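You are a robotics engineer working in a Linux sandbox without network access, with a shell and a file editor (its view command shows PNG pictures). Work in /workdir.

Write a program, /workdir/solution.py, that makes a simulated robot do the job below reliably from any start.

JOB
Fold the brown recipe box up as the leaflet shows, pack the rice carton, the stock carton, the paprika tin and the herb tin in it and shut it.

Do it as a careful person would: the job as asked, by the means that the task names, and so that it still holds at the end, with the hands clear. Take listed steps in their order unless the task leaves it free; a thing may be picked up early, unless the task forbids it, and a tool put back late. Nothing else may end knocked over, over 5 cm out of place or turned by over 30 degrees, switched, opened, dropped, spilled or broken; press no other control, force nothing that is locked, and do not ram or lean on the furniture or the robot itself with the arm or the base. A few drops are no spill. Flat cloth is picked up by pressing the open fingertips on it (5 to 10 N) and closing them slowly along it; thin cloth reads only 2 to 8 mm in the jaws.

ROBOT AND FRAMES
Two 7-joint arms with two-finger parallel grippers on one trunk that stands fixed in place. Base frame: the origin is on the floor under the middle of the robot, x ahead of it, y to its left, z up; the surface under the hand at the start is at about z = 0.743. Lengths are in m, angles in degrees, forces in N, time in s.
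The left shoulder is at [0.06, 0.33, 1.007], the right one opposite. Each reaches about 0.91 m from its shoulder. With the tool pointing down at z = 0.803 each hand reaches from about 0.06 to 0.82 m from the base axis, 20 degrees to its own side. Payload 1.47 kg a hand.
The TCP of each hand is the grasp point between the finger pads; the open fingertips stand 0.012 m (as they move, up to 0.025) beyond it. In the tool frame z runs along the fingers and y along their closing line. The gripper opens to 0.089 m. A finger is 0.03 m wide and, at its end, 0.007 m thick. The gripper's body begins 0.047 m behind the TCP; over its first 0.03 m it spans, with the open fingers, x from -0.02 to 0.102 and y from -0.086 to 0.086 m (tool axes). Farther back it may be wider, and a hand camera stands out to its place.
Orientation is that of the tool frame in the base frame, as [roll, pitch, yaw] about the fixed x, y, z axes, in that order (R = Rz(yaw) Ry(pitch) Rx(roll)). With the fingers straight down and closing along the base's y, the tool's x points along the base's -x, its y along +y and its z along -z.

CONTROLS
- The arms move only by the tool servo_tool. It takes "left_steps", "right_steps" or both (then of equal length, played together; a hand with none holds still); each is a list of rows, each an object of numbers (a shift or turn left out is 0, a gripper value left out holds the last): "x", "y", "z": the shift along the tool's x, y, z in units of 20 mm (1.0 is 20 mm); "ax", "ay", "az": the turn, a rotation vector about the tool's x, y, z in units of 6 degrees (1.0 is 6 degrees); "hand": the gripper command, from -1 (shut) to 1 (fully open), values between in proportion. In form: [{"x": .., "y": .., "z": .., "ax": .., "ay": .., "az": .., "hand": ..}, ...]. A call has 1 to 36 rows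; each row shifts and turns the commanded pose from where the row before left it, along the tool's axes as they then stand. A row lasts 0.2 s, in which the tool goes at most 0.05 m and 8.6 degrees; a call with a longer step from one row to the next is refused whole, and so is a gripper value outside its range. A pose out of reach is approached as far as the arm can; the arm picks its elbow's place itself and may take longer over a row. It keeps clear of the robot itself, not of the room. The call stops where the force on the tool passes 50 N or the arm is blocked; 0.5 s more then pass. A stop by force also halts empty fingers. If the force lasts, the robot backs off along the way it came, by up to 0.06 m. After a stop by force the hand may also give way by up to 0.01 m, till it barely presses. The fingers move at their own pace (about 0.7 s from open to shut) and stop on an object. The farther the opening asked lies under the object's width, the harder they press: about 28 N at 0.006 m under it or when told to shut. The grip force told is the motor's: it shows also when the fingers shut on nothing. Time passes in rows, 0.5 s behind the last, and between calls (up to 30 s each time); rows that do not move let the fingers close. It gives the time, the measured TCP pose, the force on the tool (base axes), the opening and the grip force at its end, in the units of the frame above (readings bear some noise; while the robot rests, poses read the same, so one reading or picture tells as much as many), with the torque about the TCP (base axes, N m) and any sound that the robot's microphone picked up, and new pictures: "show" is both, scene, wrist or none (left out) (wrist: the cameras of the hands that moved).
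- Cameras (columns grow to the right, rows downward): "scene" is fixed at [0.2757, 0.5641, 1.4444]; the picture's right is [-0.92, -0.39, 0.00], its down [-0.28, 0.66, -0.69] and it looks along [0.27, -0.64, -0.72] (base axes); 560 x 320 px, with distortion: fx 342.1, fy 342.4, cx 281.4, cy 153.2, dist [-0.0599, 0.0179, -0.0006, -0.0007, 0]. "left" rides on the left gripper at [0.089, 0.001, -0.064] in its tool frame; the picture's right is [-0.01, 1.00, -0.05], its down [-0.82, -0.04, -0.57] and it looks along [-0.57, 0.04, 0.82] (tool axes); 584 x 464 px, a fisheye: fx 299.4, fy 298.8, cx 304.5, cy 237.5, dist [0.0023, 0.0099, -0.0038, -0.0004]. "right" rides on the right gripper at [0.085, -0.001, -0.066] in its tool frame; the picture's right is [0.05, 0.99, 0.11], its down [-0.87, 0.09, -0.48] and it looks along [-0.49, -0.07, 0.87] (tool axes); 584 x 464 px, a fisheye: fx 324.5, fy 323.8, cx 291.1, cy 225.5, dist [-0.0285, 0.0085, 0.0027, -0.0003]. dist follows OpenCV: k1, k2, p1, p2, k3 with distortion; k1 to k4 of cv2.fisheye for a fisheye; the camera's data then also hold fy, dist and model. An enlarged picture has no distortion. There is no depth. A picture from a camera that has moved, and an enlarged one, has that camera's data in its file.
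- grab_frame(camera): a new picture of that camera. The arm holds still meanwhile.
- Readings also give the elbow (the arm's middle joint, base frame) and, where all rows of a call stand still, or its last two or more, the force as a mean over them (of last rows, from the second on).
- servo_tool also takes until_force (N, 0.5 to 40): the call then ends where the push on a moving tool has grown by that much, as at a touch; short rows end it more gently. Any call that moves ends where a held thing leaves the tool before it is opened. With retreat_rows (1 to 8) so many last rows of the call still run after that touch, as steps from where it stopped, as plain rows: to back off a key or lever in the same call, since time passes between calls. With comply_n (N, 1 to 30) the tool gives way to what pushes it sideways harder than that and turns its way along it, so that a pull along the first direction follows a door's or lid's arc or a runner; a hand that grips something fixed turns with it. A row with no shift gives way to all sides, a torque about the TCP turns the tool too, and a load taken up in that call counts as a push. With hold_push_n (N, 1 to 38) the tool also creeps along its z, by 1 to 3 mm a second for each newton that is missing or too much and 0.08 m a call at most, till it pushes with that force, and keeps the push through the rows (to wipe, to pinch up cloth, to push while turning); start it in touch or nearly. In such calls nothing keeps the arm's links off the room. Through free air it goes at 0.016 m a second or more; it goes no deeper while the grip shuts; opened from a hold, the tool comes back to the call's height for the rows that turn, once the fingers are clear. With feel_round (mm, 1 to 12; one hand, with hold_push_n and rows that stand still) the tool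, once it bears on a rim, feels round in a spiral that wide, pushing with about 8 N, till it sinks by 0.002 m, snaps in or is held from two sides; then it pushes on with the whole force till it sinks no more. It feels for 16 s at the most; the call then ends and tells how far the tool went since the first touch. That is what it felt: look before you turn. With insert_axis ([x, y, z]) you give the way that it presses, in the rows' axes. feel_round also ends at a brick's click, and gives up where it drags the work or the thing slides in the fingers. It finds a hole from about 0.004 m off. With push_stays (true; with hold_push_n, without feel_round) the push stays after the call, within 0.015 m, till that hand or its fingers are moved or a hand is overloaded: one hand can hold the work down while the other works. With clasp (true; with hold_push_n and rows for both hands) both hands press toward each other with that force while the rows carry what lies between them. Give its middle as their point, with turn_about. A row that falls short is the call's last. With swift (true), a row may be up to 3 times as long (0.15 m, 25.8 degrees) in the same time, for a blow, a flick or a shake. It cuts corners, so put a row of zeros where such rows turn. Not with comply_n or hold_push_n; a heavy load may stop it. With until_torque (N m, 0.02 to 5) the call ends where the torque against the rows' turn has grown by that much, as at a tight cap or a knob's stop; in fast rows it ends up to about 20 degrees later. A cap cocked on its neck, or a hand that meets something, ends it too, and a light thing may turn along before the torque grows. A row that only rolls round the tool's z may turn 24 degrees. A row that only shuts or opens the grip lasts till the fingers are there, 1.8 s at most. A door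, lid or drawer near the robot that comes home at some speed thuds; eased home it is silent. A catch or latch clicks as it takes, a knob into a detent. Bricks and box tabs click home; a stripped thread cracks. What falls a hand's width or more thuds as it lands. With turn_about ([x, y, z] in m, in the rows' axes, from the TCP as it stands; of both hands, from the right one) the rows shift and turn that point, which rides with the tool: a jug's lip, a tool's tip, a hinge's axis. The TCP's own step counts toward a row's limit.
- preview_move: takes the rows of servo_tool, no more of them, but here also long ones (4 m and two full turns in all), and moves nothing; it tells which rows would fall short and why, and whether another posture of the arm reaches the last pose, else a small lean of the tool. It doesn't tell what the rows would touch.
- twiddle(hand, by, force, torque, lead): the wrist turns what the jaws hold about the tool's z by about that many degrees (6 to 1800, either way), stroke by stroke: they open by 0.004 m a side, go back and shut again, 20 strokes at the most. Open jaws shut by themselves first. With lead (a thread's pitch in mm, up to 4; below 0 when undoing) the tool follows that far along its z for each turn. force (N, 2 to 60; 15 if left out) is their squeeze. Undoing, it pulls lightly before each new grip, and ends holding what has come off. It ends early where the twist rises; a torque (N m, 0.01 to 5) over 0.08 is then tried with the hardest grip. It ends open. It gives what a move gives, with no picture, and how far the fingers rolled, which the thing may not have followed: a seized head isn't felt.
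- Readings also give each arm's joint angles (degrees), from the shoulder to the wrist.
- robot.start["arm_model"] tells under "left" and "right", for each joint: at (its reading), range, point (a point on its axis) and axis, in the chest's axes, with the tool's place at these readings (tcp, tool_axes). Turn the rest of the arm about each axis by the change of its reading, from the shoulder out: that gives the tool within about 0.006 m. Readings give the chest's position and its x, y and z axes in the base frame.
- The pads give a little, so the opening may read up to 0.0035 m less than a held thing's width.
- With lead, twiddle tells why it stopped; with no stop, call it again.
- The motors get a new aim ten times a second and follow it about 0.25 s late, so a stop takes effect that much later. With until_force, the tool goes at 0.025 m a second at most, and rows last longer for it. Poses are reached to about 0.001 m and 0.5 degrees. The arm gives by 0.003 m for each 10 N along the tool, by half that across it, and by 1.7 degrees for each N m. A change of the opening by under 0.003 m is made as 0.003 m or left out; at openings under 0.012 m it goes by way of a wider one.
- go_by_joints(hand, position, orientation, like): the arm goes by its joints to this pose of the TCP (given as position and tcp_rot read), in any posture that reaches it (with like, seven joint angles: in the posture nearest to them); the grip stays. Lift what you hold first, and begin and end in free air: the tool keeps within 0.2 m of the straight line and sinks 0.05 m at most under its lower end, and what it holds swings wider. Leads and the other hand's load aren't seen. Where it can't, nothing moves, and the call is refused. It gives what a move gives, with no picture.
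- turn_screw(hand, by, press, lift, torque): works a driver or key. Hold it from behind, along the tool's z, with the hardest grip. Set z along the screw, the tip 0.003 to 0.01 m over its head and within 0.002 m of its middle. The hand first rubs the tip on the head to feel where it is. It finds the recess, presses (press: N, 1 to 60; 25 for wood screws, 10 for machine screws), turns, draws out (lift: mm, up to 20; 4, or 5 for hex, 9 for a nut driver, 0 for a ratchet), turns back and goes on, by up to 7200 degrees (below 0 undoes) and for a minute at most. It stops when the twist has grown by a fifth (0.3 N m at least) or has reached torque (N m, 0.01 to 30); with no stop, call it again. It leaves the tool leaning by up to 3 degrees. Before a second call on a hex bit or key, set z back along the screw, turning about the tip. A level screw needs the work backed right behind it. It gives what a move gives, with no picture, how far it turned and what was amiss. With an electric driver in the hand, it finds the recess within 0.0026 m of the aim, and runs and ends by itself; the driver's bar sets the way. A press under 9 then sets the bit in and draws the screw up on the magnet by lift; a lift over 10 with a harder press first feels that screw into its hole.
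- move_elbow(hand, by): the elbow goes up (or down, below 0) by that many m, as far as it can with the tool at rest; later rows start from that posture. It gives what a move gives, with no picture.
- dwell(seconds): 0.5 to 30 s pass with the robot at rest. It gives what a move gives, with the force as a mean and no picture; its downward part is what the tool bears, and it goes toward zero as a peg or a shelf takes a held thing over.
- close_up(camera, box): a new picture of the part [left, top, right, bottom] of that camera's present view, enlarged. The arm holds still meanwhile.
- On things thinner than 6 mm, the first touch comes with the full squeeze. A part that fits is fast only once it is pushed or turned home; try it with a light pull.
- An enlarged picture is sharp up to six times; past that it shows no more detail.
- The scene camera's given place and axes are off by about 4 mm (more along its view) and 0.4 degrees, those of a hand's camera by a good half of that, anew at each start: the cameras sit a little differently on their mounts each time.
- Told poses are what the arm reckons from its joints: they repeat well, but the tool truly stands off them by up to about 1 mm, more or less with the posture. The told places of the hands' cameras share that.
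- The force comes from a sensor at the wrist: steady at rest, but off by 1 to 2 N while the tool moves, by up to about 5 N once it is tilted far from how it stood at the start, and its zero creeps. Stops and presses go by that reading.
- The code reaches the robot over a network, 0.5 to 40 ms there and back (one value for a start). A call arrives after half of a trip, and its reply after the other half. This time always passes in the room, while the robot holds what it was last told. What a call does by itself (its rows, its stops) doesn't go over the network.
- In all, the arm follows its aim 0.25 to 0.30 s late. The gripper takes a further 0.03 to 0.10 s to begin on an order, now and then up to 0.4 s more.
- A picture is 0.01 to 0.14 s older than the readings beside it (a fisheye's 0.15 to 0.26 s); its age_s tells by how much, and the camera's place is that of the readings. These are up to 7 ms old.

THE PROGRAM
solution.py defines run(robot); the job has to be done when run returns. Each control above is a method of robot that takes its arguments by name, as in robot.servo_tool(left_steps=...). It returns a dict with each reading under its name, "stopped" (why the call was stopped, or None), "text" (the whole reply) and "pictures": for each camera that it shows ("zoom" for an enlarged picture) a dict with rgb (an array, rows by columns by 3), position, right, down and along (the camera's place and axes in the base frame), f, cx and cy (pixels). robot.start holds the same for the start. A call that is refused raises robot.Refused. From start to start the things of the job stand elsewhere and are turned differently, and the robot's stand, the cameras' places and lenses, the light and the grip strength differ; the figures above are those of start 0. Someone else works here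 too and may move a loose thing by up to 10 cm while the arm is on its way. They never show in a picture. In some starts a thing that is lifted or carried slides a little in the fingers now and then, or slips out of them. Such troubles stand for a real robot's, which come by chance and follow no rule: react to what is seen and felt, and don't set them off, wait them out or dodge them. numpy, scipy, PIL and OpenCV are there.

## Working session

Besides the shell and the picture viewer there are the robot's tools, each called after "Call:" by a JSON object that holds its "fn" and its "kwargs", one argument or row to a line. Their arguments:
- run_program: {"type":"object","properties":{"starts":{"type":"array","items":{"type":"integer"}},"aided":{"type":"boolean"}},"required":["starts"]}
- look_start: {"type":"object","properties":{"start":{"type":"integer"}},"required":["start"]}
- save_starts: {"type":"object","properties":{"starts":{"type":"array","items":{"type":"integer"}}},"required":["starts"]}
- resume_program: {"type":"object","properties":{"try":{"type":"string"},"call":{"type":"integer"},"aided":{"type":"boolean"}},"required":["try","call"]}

Start 0 reads:
time_s: 0.0
left_position: [0.443, 0.1342, 1.0339]
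left_tcp_rot: [-180.0, 0.0, 179.9]
left_force: [0.0, 0.0, 0.0]
left_torque: [0.0, 0.0, 0.0]
left_width: 0.0888
left_grasp_force: 0.1
left_joint angles: [47.2, -10.0, -18.6, 116.1, -3.3, 73.4, -150.2]
left_elbow: [0.0711, 0.343, 1.304]
right_position: [0.4138, -0.2074, 1.0389]
right_tcp_rot: [-180.0, 0.0, 179.9]
right_force: [0.0, 0.0, 0.0]
right_torque: [0.0, 0.0, 0.0]
right_width: 0.0888
right_grasp_force: 0.0
right_joint angles: [65.3, -26.8, -37.7, 124.8, -16.4, 77.5, -145.6]
right_elbow: [0.0491, -0.4301, 1.2869]
chest position: [-0.0001, -0.0, 1.007]
chest axes: [[1.0, -0.0005, 0.0], [0.0005, 1.0, 0.0], [0.0, 0.0, 1.0]]
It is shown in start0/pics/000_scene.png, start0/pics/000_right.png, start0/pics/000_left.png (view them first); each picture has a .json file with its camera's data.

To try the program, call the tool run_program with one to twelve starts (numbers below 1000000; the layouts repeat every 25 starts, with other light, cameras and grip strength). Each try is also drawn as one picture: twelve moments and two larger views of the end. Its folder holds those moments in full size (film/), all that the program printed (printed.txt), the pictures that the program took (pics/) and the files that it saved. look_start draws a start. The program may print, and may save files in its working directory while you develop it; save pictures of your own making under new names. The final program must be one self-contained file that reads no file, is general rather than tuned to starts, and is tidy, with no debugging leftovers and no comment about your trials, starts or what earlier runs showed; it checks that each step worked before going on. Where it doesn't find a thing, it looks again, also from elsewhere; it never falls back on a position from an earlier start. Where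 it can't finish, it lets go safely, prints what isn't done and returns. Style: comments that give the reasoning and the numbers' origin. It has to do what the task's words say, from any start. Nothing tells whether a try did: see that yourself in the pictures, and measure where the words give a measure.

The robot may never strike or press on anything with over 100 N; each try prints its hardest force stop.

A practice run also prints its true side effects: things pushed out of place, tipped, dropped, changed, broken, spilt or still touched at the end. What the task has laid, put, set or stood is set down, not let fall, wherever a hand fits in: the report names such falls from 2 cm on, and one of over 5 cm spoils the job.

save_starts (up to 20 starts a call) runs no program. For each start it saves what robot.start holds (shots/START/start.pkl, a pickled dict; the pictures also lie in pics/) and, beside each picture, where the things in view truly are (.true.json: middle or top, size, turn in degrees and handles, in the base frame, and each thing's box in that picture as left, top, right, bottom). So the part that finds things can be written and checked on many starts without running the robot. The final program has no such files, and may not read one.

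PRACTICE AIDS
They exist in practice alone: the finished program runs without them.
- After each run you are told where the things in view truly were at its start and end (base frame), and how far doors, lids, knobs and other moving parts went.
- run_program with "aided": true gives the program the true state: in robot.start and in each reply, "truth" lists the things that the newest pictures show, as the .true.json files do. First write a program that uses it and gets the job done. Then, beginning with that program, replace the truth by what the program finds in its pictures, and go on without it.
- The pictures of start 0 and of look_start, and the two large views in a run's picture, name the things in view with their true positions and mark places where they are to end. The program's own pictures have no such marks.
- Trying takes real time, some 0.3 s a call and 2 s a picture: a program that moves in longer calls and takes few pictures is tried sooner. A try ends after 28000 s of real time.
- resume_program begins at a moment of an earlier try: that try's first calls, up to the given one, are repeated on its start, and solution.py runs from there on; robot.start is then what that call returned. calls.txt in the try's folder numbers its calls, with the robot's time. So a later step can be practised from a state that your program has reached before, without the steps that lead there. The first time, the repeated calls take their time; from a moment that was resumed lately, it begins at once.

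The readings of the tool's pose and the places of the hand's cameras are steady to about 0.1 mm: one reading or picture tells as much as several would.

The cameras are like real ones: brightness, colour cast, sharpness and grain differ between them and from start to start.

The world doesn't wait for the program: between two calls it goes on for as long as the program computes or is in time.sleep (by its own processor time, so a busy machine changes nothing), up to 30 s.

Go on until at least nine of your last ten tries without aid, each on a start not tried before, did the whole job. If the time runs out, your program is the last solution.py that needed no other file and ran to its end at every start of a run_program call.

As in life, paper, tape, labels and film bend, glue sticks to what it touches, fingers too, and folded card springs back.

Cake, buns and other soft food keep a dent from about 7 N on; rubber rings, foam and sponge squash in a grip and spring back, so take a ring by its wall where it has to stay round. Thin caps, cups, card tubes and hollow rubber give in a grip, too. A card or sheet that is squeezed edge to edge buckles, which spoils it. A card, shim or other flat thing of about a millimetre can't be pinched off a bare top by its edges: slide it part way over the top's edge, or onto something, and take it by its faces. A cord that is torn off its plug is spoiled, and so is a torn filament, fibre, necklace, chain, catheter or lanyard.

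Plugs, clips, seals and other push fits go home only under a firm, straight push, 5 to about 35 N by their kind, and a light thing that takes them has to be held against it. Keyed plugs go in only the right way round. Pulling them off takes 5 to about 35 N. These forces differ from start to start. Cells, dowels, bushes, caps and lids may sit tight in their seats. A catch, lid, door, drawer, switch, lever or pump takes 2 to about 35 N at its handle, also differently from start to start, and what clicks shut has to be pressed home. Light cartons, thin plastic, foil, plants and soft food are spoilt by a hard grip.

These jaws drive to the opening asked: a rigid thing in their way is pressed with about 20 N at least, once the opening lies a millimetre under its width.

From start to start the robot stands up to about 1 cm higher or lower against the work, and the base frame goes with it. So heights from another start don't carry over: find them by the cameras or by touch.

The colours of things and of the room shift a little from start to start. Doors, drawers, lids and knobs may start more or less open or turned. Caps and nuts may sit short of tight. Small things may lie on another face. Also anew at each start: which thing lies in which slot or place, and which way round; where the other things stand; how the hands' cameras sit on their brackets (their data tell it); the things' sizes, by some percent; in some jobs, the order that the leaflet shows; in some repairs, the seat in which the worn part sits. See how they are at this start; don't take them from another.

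```bash
cd /workdir && ls -laR . | head -50 && cat start0/pics/*.json && nproc && free -g && python3 -c "import cv2, scipy, numpy; print(cv2.__version__, scipy.__version__, numpy.__version__)"
```

```text
.:
total 16
drwxr-xr-x  4 agent agent 4096 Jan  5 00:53 .
drwxr-xr-x 22 root  root  4096 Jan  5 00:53 ..
drwxr-xr-x  2 agent agent 4096 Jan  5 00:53 pics
drwxr-xr-x  3 agent agent 4096 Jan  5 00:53 start0

./pics:
total 8
drwxr-xr-x 2 agent agent 4096 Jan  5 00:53 .
drwxr-xr-x 4 agent agent 4096 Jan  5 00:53 ..

./start0:
total 12
drwxr-xr-x 3 agent agent 4096 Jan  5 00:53 .
drwxr-xr-x 4 agent agent 4096 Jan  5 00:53 ..
drwxr-xr-x 2 agent agent 4096 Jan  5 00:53 pics

./start0/pics:
total 1092
drwxr-xr-x 2 agent agent   4096 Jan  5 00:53 .
drwxr-xr-x 3 agent agent   4096 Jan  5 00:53 ..
-rw-r--r-- 1 agent agent    271 Jan  1  1970 000_left.json
-rw-r--r-- 1 agent agent 409240 Jan  1  1970 000_left.png
-rw-r--r-- 1 agent agent    277 Jan  1  1970 000_right.json
-rw-r--r-- 1 agent agent 382706 Jan  1  1970 000_right.png
-rw-r--r-- 1 agent agent    277 Jan  1  1970 000_scene.json
-rw-r--r-- 1 agent agent 300446 Jan  1  1970 000_scene.png
{"position": [0.3531, 0.1352, 1.0975], "right": [0.0123, 0.9986, 0.0527], "down": [0.8238, -0.04, 0.5655], "along": [0.5668, 0.0364, -0.823], "f": 299.4, "cx": 304.5, "cy": 237.5, "fy": 298.8, "dist": [0.0023, 0.0099, -0.0038, -0.0004], "model": "fisheye", "age_s": 0.16}{"position": [0.3281, -0.2086, 1.105], "right": [-0.0488, 0.9931, -0.1071], "down": [0.8728, 0.0945, 0.4789], "along": [0.4856, -0.0701, -0.8713], "f": 324.5, "cx": 291.1, "cy": 225.5, "fy": 323.8, "dist": [-0.0285, 0.0085, 0.0027, -0.0003], "model": "fisheye", "age_s": 0.217}{"position": [0.2757, 0.5641, 1.4444], "right": [-0.92, -0.3919, 0.0], "down": [-0.2818, 0.6616, -0.6949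], "along": [0.2723, -0.6393, -0.7191], "f": 342.1, "cx": 281.4, "cy": 153.2, "fy": 342.4, "dist": [-0.0599, 0.0179, -0.0006, -0.0007, 0], "model": "radial", "age_s": 0.102}2
               total        used        free      shared  buff/cache   available
Mem:               3           0           3           0           0           3
Swap:              0           0           0
4.12.0 1.16.1 2.3.5
```

View /workdir/start0/pics/000_scene.png

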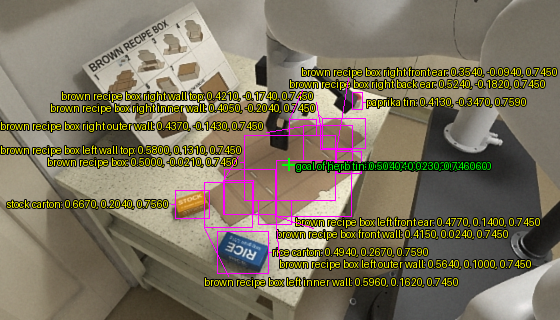

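View /workdir/start0/pics/000_right.png

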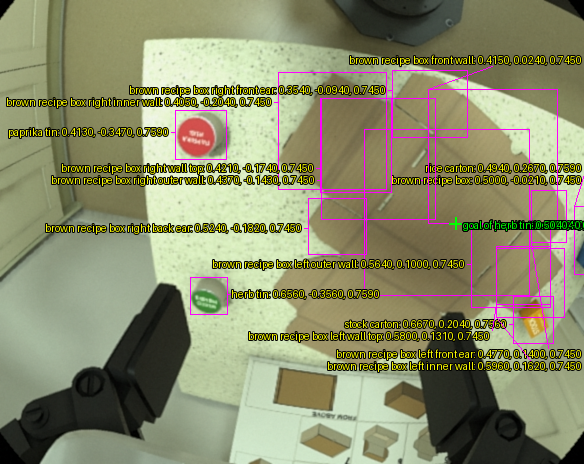

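View /workdir/start0/pics/000_left.png

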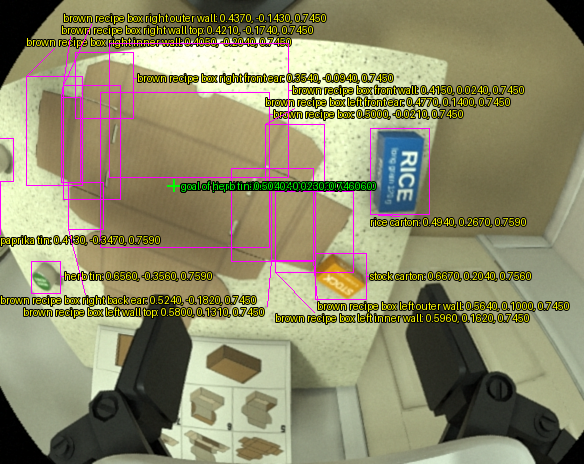

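Call:
{"fn": "save_starts", "kwargs": {
  "starts": [0,1,2,3,4,5,6,7,8,9,10,11,12,13,14,15,16,17,18,19]
}}

```text
shots/0: start.pkl, pics/000_scene.true.json, pics/000_right.true.json, pics/000_left.true.json
shots/1: start.pkl, pics/000_scene.true.json, pics/000_right.true.json, pics/000_left.true.json
shots/2: start.pkl, pics/000_scene.true.json, pics/000_right.true.json, pics/000_left.true.json
shots/3: start.pkl, pics/000_scene.true.json, pics/000_right.true.json, pics/000_left.true.json
shots/4: start.pkl, pics/000_scene.true.json, pics/000_right.true.json, pics/000_left.true.json
shots/5: start.pkl, pics/000_scene.true.json, pics/000_right.true.json, pics/000_left.true.json
shots/6: start.pkl, pics/000_scene.true.json, pics/000_right.true.json, pics/000_left.true.json
shots/7: start.pkl, pics/000_scene.true.json, pics/000_right.true.json, pics/000_left.true.json
shots/8: start.pkl, pics/000_scene.true.json, pics/000_right.true.json, pics/000_left.true.json
shots/9: start.pkl, pics/000_scene.true.json, pics/000_right.true.json, pics/000_left.true.json
shots/10: start.pkl, pics/000_scene.true.json, pics/000_right.true.json, pics/000_left.true.json
shots/11: start.pkl, pics/000_scene.true.json, pics/000_right.true.json, pics/000_left.true.json
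shots/12: start.pkl, pics/000_scene.true.json, pics/000_right.true.json, pics/000_left.true.json
shots/13: start.pkl, pics/000_scene.true.json, pics/000_right.true.json, pics/000_left.true.json
shots/14: start.pkl, pics/000_scene.true.json, pics/000_right.true.json, pics/000_left.true.json
shots/15: start.pkl, pics/000_scene.true.json, pics/000_right.true.json, pics/000_left.true.json
shots/16: start.pkl, pics/000_scene.true.json, pics/000_right.true.json, pics/000_left.true.json
shots/17: start.pkl, pics/000_scene.true.json, pics/000_right.true.json, pics/000_left.true.json
shots/18: start.pkl, pics/000_scene.true.json, pics/000_right.true.json, pics/000_left.true.json
shots/19: start.pkl, pics/000_scene.true.json, pics/000_right.true.json, pics/000_left.true.json
```

Call:
{"fn": "save_starts", "kwargs": {
  "starts": [20,21,22,23,24]
}}

```text
shots/20: start.pkl, pics/000_scene.true.json, pics/000_right.true.json, pics/000_left.true.json
shots/21: start.pkl, pics/000_scene.true.json, pics/000_right.true.json, pics/000_left.true.json
shots/22: start.pkl, pics/000_scene.true.json, pics/000_right.true.json, pics/000_left.true.json
shots/23: start.pkl, pics/000_scene.true.json, pics/000_right.true.json, pics/000_left.true.json
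shots/24: start.pkl, pics/000_scene.true.json, pics/000_right.true.json, pics/000_left.true.json
```

```bash
cd /workdir && ls shots/0 shots/0/pics && cat shots/0/pics/000_right.true.json && python3 -c "
import pickle
d=pickle.load(open('shots/0/start.pkl','rb'))
for k,v in d.items():
    if k=='pictures':
        for c,p in v.items(): print(c,{a:(b if a!='rgb' else b.shape) for a,b in p.items()})
    else: print(k,repr(v))
"
```

```text
shots/0:
pics
start.pkl

shots/0/pics:
000_left.json
000_left.png
000_left.true.json
000_right.json
000_right.png
000_right.true.json
000_scene.json
000_scene.png
000_scene.true.json
{"time_s": 0.0, "things": [{"name": "brown recipe box", "centre": [0.5, -0.021, 0.745], "size": [0.211, 0.131, 0.003], "yaw": -118.0, "tilt": 0, "foot_top_z": [0.743, 0.746], "box": [364, 129, 529, 295]}, {"name": "rice carton", "centre": [0.494, 0.267, 0.759], "size": [0.05, 0.1, 0.032], "yaw": -88.0, "tilt": 0, "foot_top_z": [0.743, 0.775], "box": [574, 206, 623, 274]}, {"name": "brown recipe box inside", "top": [0.504, -0.023, 0.746], "size": [0.167, 0.104], "yaw": -118.0}, {"name": "stock carton", "centre": [0.667, 0.204, 0.756], "size": [0.041, 0.071, 0.026], "yaw": 137.0, "tilt": 0, "foot_top_z": [0.743, 0.769], "box": [513, 296, 553, 343]}, {"name": "paprika tin", "centre": [0.413, -0.347, 0.759], "size": [0.049, 0.049, 0.031], "yaw": -99.0, "tilt": 0, "foot_top_z": [0.743, 0.775], "box": [175, 110, 226, 159]}, {"name": "herb tin", "centre": [0.656, -0.356, 0.759], "size": [0.049, 0.049, 0.031], "yaw": -96.0, "tilt": 0, "foot_top_z": [0.743, 0.775], "box": [190, 277, 227, 314]}, {"name": "brown recipe box left front ear", "centre": [0.477, 0.14, 0.745], "handles": [[0.491, 0.16, 0.745]], "moves": "turns", "axis": [0.89, -0.46, 0.0], "pivot": [0.461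, 0.115, 0.745], "now": -0.0, "shut_open": [90.0, 0.0], "box": [531, 190, 566, 242]}, {"name": "brown recipe box right inner wall", "centre": [0.405, -0.204, 0.745], "handles": [[0.394, -0.225, 0.745]], "moves": "turns", "axis": [-0.89, 0.46, 0.0], "pivot": [0.419, -0.177, 0.745], "now": 0.0, "shut_open": [90.0, 0.0], "box": [278, 72, 386, 189]}, {"name": "brown recipe box right wall top", "centre": [0.421, -0.174, 0.745], "moves": "turns", "axis": [-0.89, 0.46, 0.0], "pivot": [0.422, -0.171, 0.745], "now": 0.0, "shut_open": [90.0, 0.0], "box": [320, 98, 391, 192]}, {"name": "brown recipe box right outer wall", "centre": [0.437, -0.143, 0.745], "moves": "turns", "axis": [-0.89, 0.46, 0.0], "pivot": [0.451, -0.115, 0.745], "now": 0.0, "shut_open": [90.0, 0.0], "box": [321, 98, 435, 219]}, {"name": "brown recipe box front wall", "centre": [0.415, 0.024, 0.745], "moves": "turns", "axis": [0.46, 0.89, 0.0], "pivot": [0.442, 0.009, 0.745], "now": 0.0, "shut_open": [90.0, 0.0], "box": [428, 89, 557, 223]}, {"name": "brown recipe box right back ear", "centre": [0.524, -0.182, 0.745], "handles": [[0.509, -0.202, 0.745]], "moves": "turns", "axis": [-0.89, 0.46, 0.0], "pivot": [0.54, -0.157, 0.745], "now": 0.0, "shut_open": [90.0, 0.0], "box": [308, 198, 366, 254]}, {"name": "brown recipe box left outer wall", "centre": [0.564, 0.1, 0.745], "moves": "turns", "axis": [0.89, -0.46, 0.0], "pivot": [0.549, 0.072, 0.745], "now": 0.0, "shut_open": [90.0, 0.0], "box": [471, 224, 550, 307]}, {"name": "brown recipe box left wall top", "centre": [0.58, 0.131, 0.745], "moves": "turns", "axis": [0.89, -0.46, 0.0], "pivot": [0.578, 0.128, 0.745], "now": 0.0, "shut_open": [90.0, 0.0], "box": [496, 246, 550, 304]}, {"name": "brown recipe box right front ear", "centre": [0.354, -0.094, 0.745], "handles":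 [[0.347, -0.117, 0.745]], "moves": "turns", "axis": [-0.89, 0.46, 0.0], "pivot": [0.366, -0.067, 0.745], "now": -0.0, "shut_open": [90.0, 0.0], "box": [392, 70, 467, 137]}, {"name": "brown recipe box left inner wall", "centre": [0.596, 0.162, 0.745], "handles": [[0.607, 0.182, 0.745]], "moves": "turns", "axis": [0.89, -0.46, 0.0], "pivot": [0.582, 0.134, 0.745], "now": 0.0, "shut_open": [90.0, 0.0], "box": [496, 248, 564, 317]}]}stopped None
text 'time_s: 0.0\nleft_position: [0.443, 0.1342, 1.0339]\nleft_tcp_rot: [-180.0, 0.0, 179.9]\nleft_force: [0.0, 0.0, 0.0]\nleft_torque: [0.0, 0.0, 0.0]\nleft_width: 0.0888\nleft_grasp_force: 0.1\nleft_joint angles: [47.2, -10.0, -18.6, 116.1, -3.3, 73.4, -150.2]\nleft_elbow: [0.0711, 0.343, 1.304]\nright_position: [0.4138, -0.2074, 1.0389]\nright_tcp_rot: [-180.0, 0.0, 179.9]\nright_force: [0.0, 0.0, 0.0]\nright_torque: [0.0, 0.0, 0.0]\nright_width: 0.0888\nright_grasp_force: 0.0\nright_joint angles: [65.3, -26.8, -37.7, 124.8, -16.4, 77.5, -145.6]\nright_elbow: [0.0491, -0.4301, 1.2869]\nchest position: [-0.0001, -0.0, 1.007]\nchest axes: [[1.0, -0.0005, 0.0], [0.0005, 1.0, 0.0], [0.0, 0.0, 1.0]]'
time_s 0.0
left_position [0.443, 0.1342, 1.0339]
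left_tcp_rot [-180.0, 0.0, 179.9]
left_force [0.0, 0.0, 0.0]
left_torque [0.0, 0.0, 0.0]
left_width 0.0888
left_grasp_force 0.1
left_joint angles [47.2, -10.0, -18.6, 116.1, -3.3, 73.4, -150.2]
left_elbow [0.0711, 0.343, 1.304]
right_position [0.4138, -0.2074, 1.0389]
right_tcp_rot [-180.0, 0.0, 179.9]
right_force [0.0, 0.0, 0.0]
right_torque [0.0, 0.0, 0.0]
right_width 0.0888
right_grasp_force 0.0
right_joint angles [65.3, -26.8, -37.7, 124.8, -16.4, 77.5, -145.6]
right_elbow [0.0491, -0.4301, 1.2869]
chest position [-0.0001, -0.0, 1.007]
chest axes [[1.0, -0.0005, 0.0], [0.0005, 1.0, 0.0], [0.0, 0.0, 1.0]]
scene {'position': array([0.2757, 0.5641, 1.4444]), 'right': array([-0.92  , -0.3919,  0.    ]), 'down': array([-0.2818,  0.6616, -0.6949]), 'along': array([ 0.2723, -0.6393, -0.7191]), 'f': 342.1, 'cx': 281.4, 'cy': 153.2, 'fy': 342.4, 'dist': array([-0.0599,  0.0179, -0.0006, -0.0007,  0.    ]), 'model': 'radial', 'age_s': 0.102, 'rgb': (320, 560, 3)}
right {'position': array([ 0.3281, -0.2086,  1.105 ]), 'right': array([-0.0488,  0.9931, -0.1071]), 'down': array([0.8728, 0.0945, 0.4789]), 'along': array([ 0.4856, -0.0701, -0.8713]), 'f': 324.5, 'cx': 291.1, 'cy': 225.5, 'fy': 323.8, 'dist': array([-0.0285,  0.0085,  0.0027, -0.0003]), 'model': 'fisheye', 'age_s': 0.217, 'rgb': (464, 584, 3)}
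left {'position': array([0.3531, 0.1352, 1.0975]), 'right': array([0.0123, 0.9986, 0.0527]), 'down': array([ 0.8238, -0.04  ,  0.5655]), 'along': array([ 0.5668,  0.0364, -0.823 ]), 'f': 299.4, 'cx': 304.5, 'cy': 237.5, 'fy': 298.8, 'dist': array([ 0.0023,  0.0099, -0.0038, -0.0004]), 'model': 'fisheye', 'age_s': 0.16, 'rgb': (464, 584, 3)}
arm_model {'left': {'at': [47.24, -10.02, -18.57, 116.12, -3.34, 73.42, -150.16], 'range': [[-175.0, 175.0], [-116.0, 118.0], [-175.0, 175.0], [-3.0, 181.0], [-175.0, 175.0], [-95.0, 178.0], [-175.0, 175.0]], 'point': [[0.06, 0.33, 0.0], [0.06, 0.33, 0.0], [0.0254, 0.3674, 0.2885], [0.0709, 0.3428, 0.2972], [0.3769, 0.1721, 0.2736], [0.3769, 0.1721, 0.2736], [0.4428, 0.1343, 0.1766]], 'axis': [[0.0, 0.0, -1.0], [0.7342, 0.6789, 0.0], [0.1181, -0.1277, -0.9848], [0.4831, 0.8738, -0.0554], [-0.8309, 0.4775, 0.2855], [0.4984, 0.867, 0.0004], [-0.0001, -0.0004, 1.0]], 'slides': [False, False, False, False, False, False, False], 'tcp': [0.4428, 0.1343, 0.0268], 'tool_axes': [[-1.0, 0.001, -0.0001], [0.001, 1.0, 0.0004], [0.0001, 0.0004, -1.0]]}, 'right': {'at': [65.25, -26.79, -37.66, 124.85, -16.4, 77.45, -145.63], 'range': [[-175.0, 175.0], [-116.0, 118.0], [-175.0, 175.0], [-3.0, 181.0], [-175.0, 175.0], [-95.0, 178.0], [-175.0, 175.0]], 'point': [[0.06, -0.33, 0.0], [0.06, -0.33, 0.0], [0.0047, -0.45, 0.2615], [0.0494, -0.4297, 0.2803], [0.3511, -0.25, 0.2785], [0.3511, -0.25, 0.2785], [0.4138, -0.2071, 0.1815]], 'axis': [[0.0, 0.0, 1.0], [-0.9082, 0.4186, 0.0], [-0.1887, -0.4094, 0.8926], [-0.4907, 0.8267, 0.2754], [0.806, 0.5507, -0.2172], [-0.5642, 0.8256, -0.0002], [0.0002, -0.0001, -1.0]], 'slides': [False, False, False, False, False, False, False], 'tcp': [0.4139, -0.2072, 0.0317], 'tool_axes': [[-1.0, 0.0004, -0.0002], [0.0004,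 1.0, -0.0001], [0.0002, -0.0001, -1.0]]}}
```

```bash
cd /workdir && mkdir -p v && python3 -c "
from PIL import Image
a=Image.open('shots/0/pics/000_scene.png'); a.resize((1680,960),Image.LANCZOS).save('v/a.png')
import numpy as np
ims=[Image.open(f'shots/{i}/pics/000_scene.png').crop((40,0,440,320)) for i in range(25)]
W=Image.new('RGB',(2000,1600))
for i,im in enumerate(ims): W.paste(im,((i%5)*400,(i//5)*320))
W.save('v/b.png')
"; pip list 2>/dev/null
```

```text
(no output)
```

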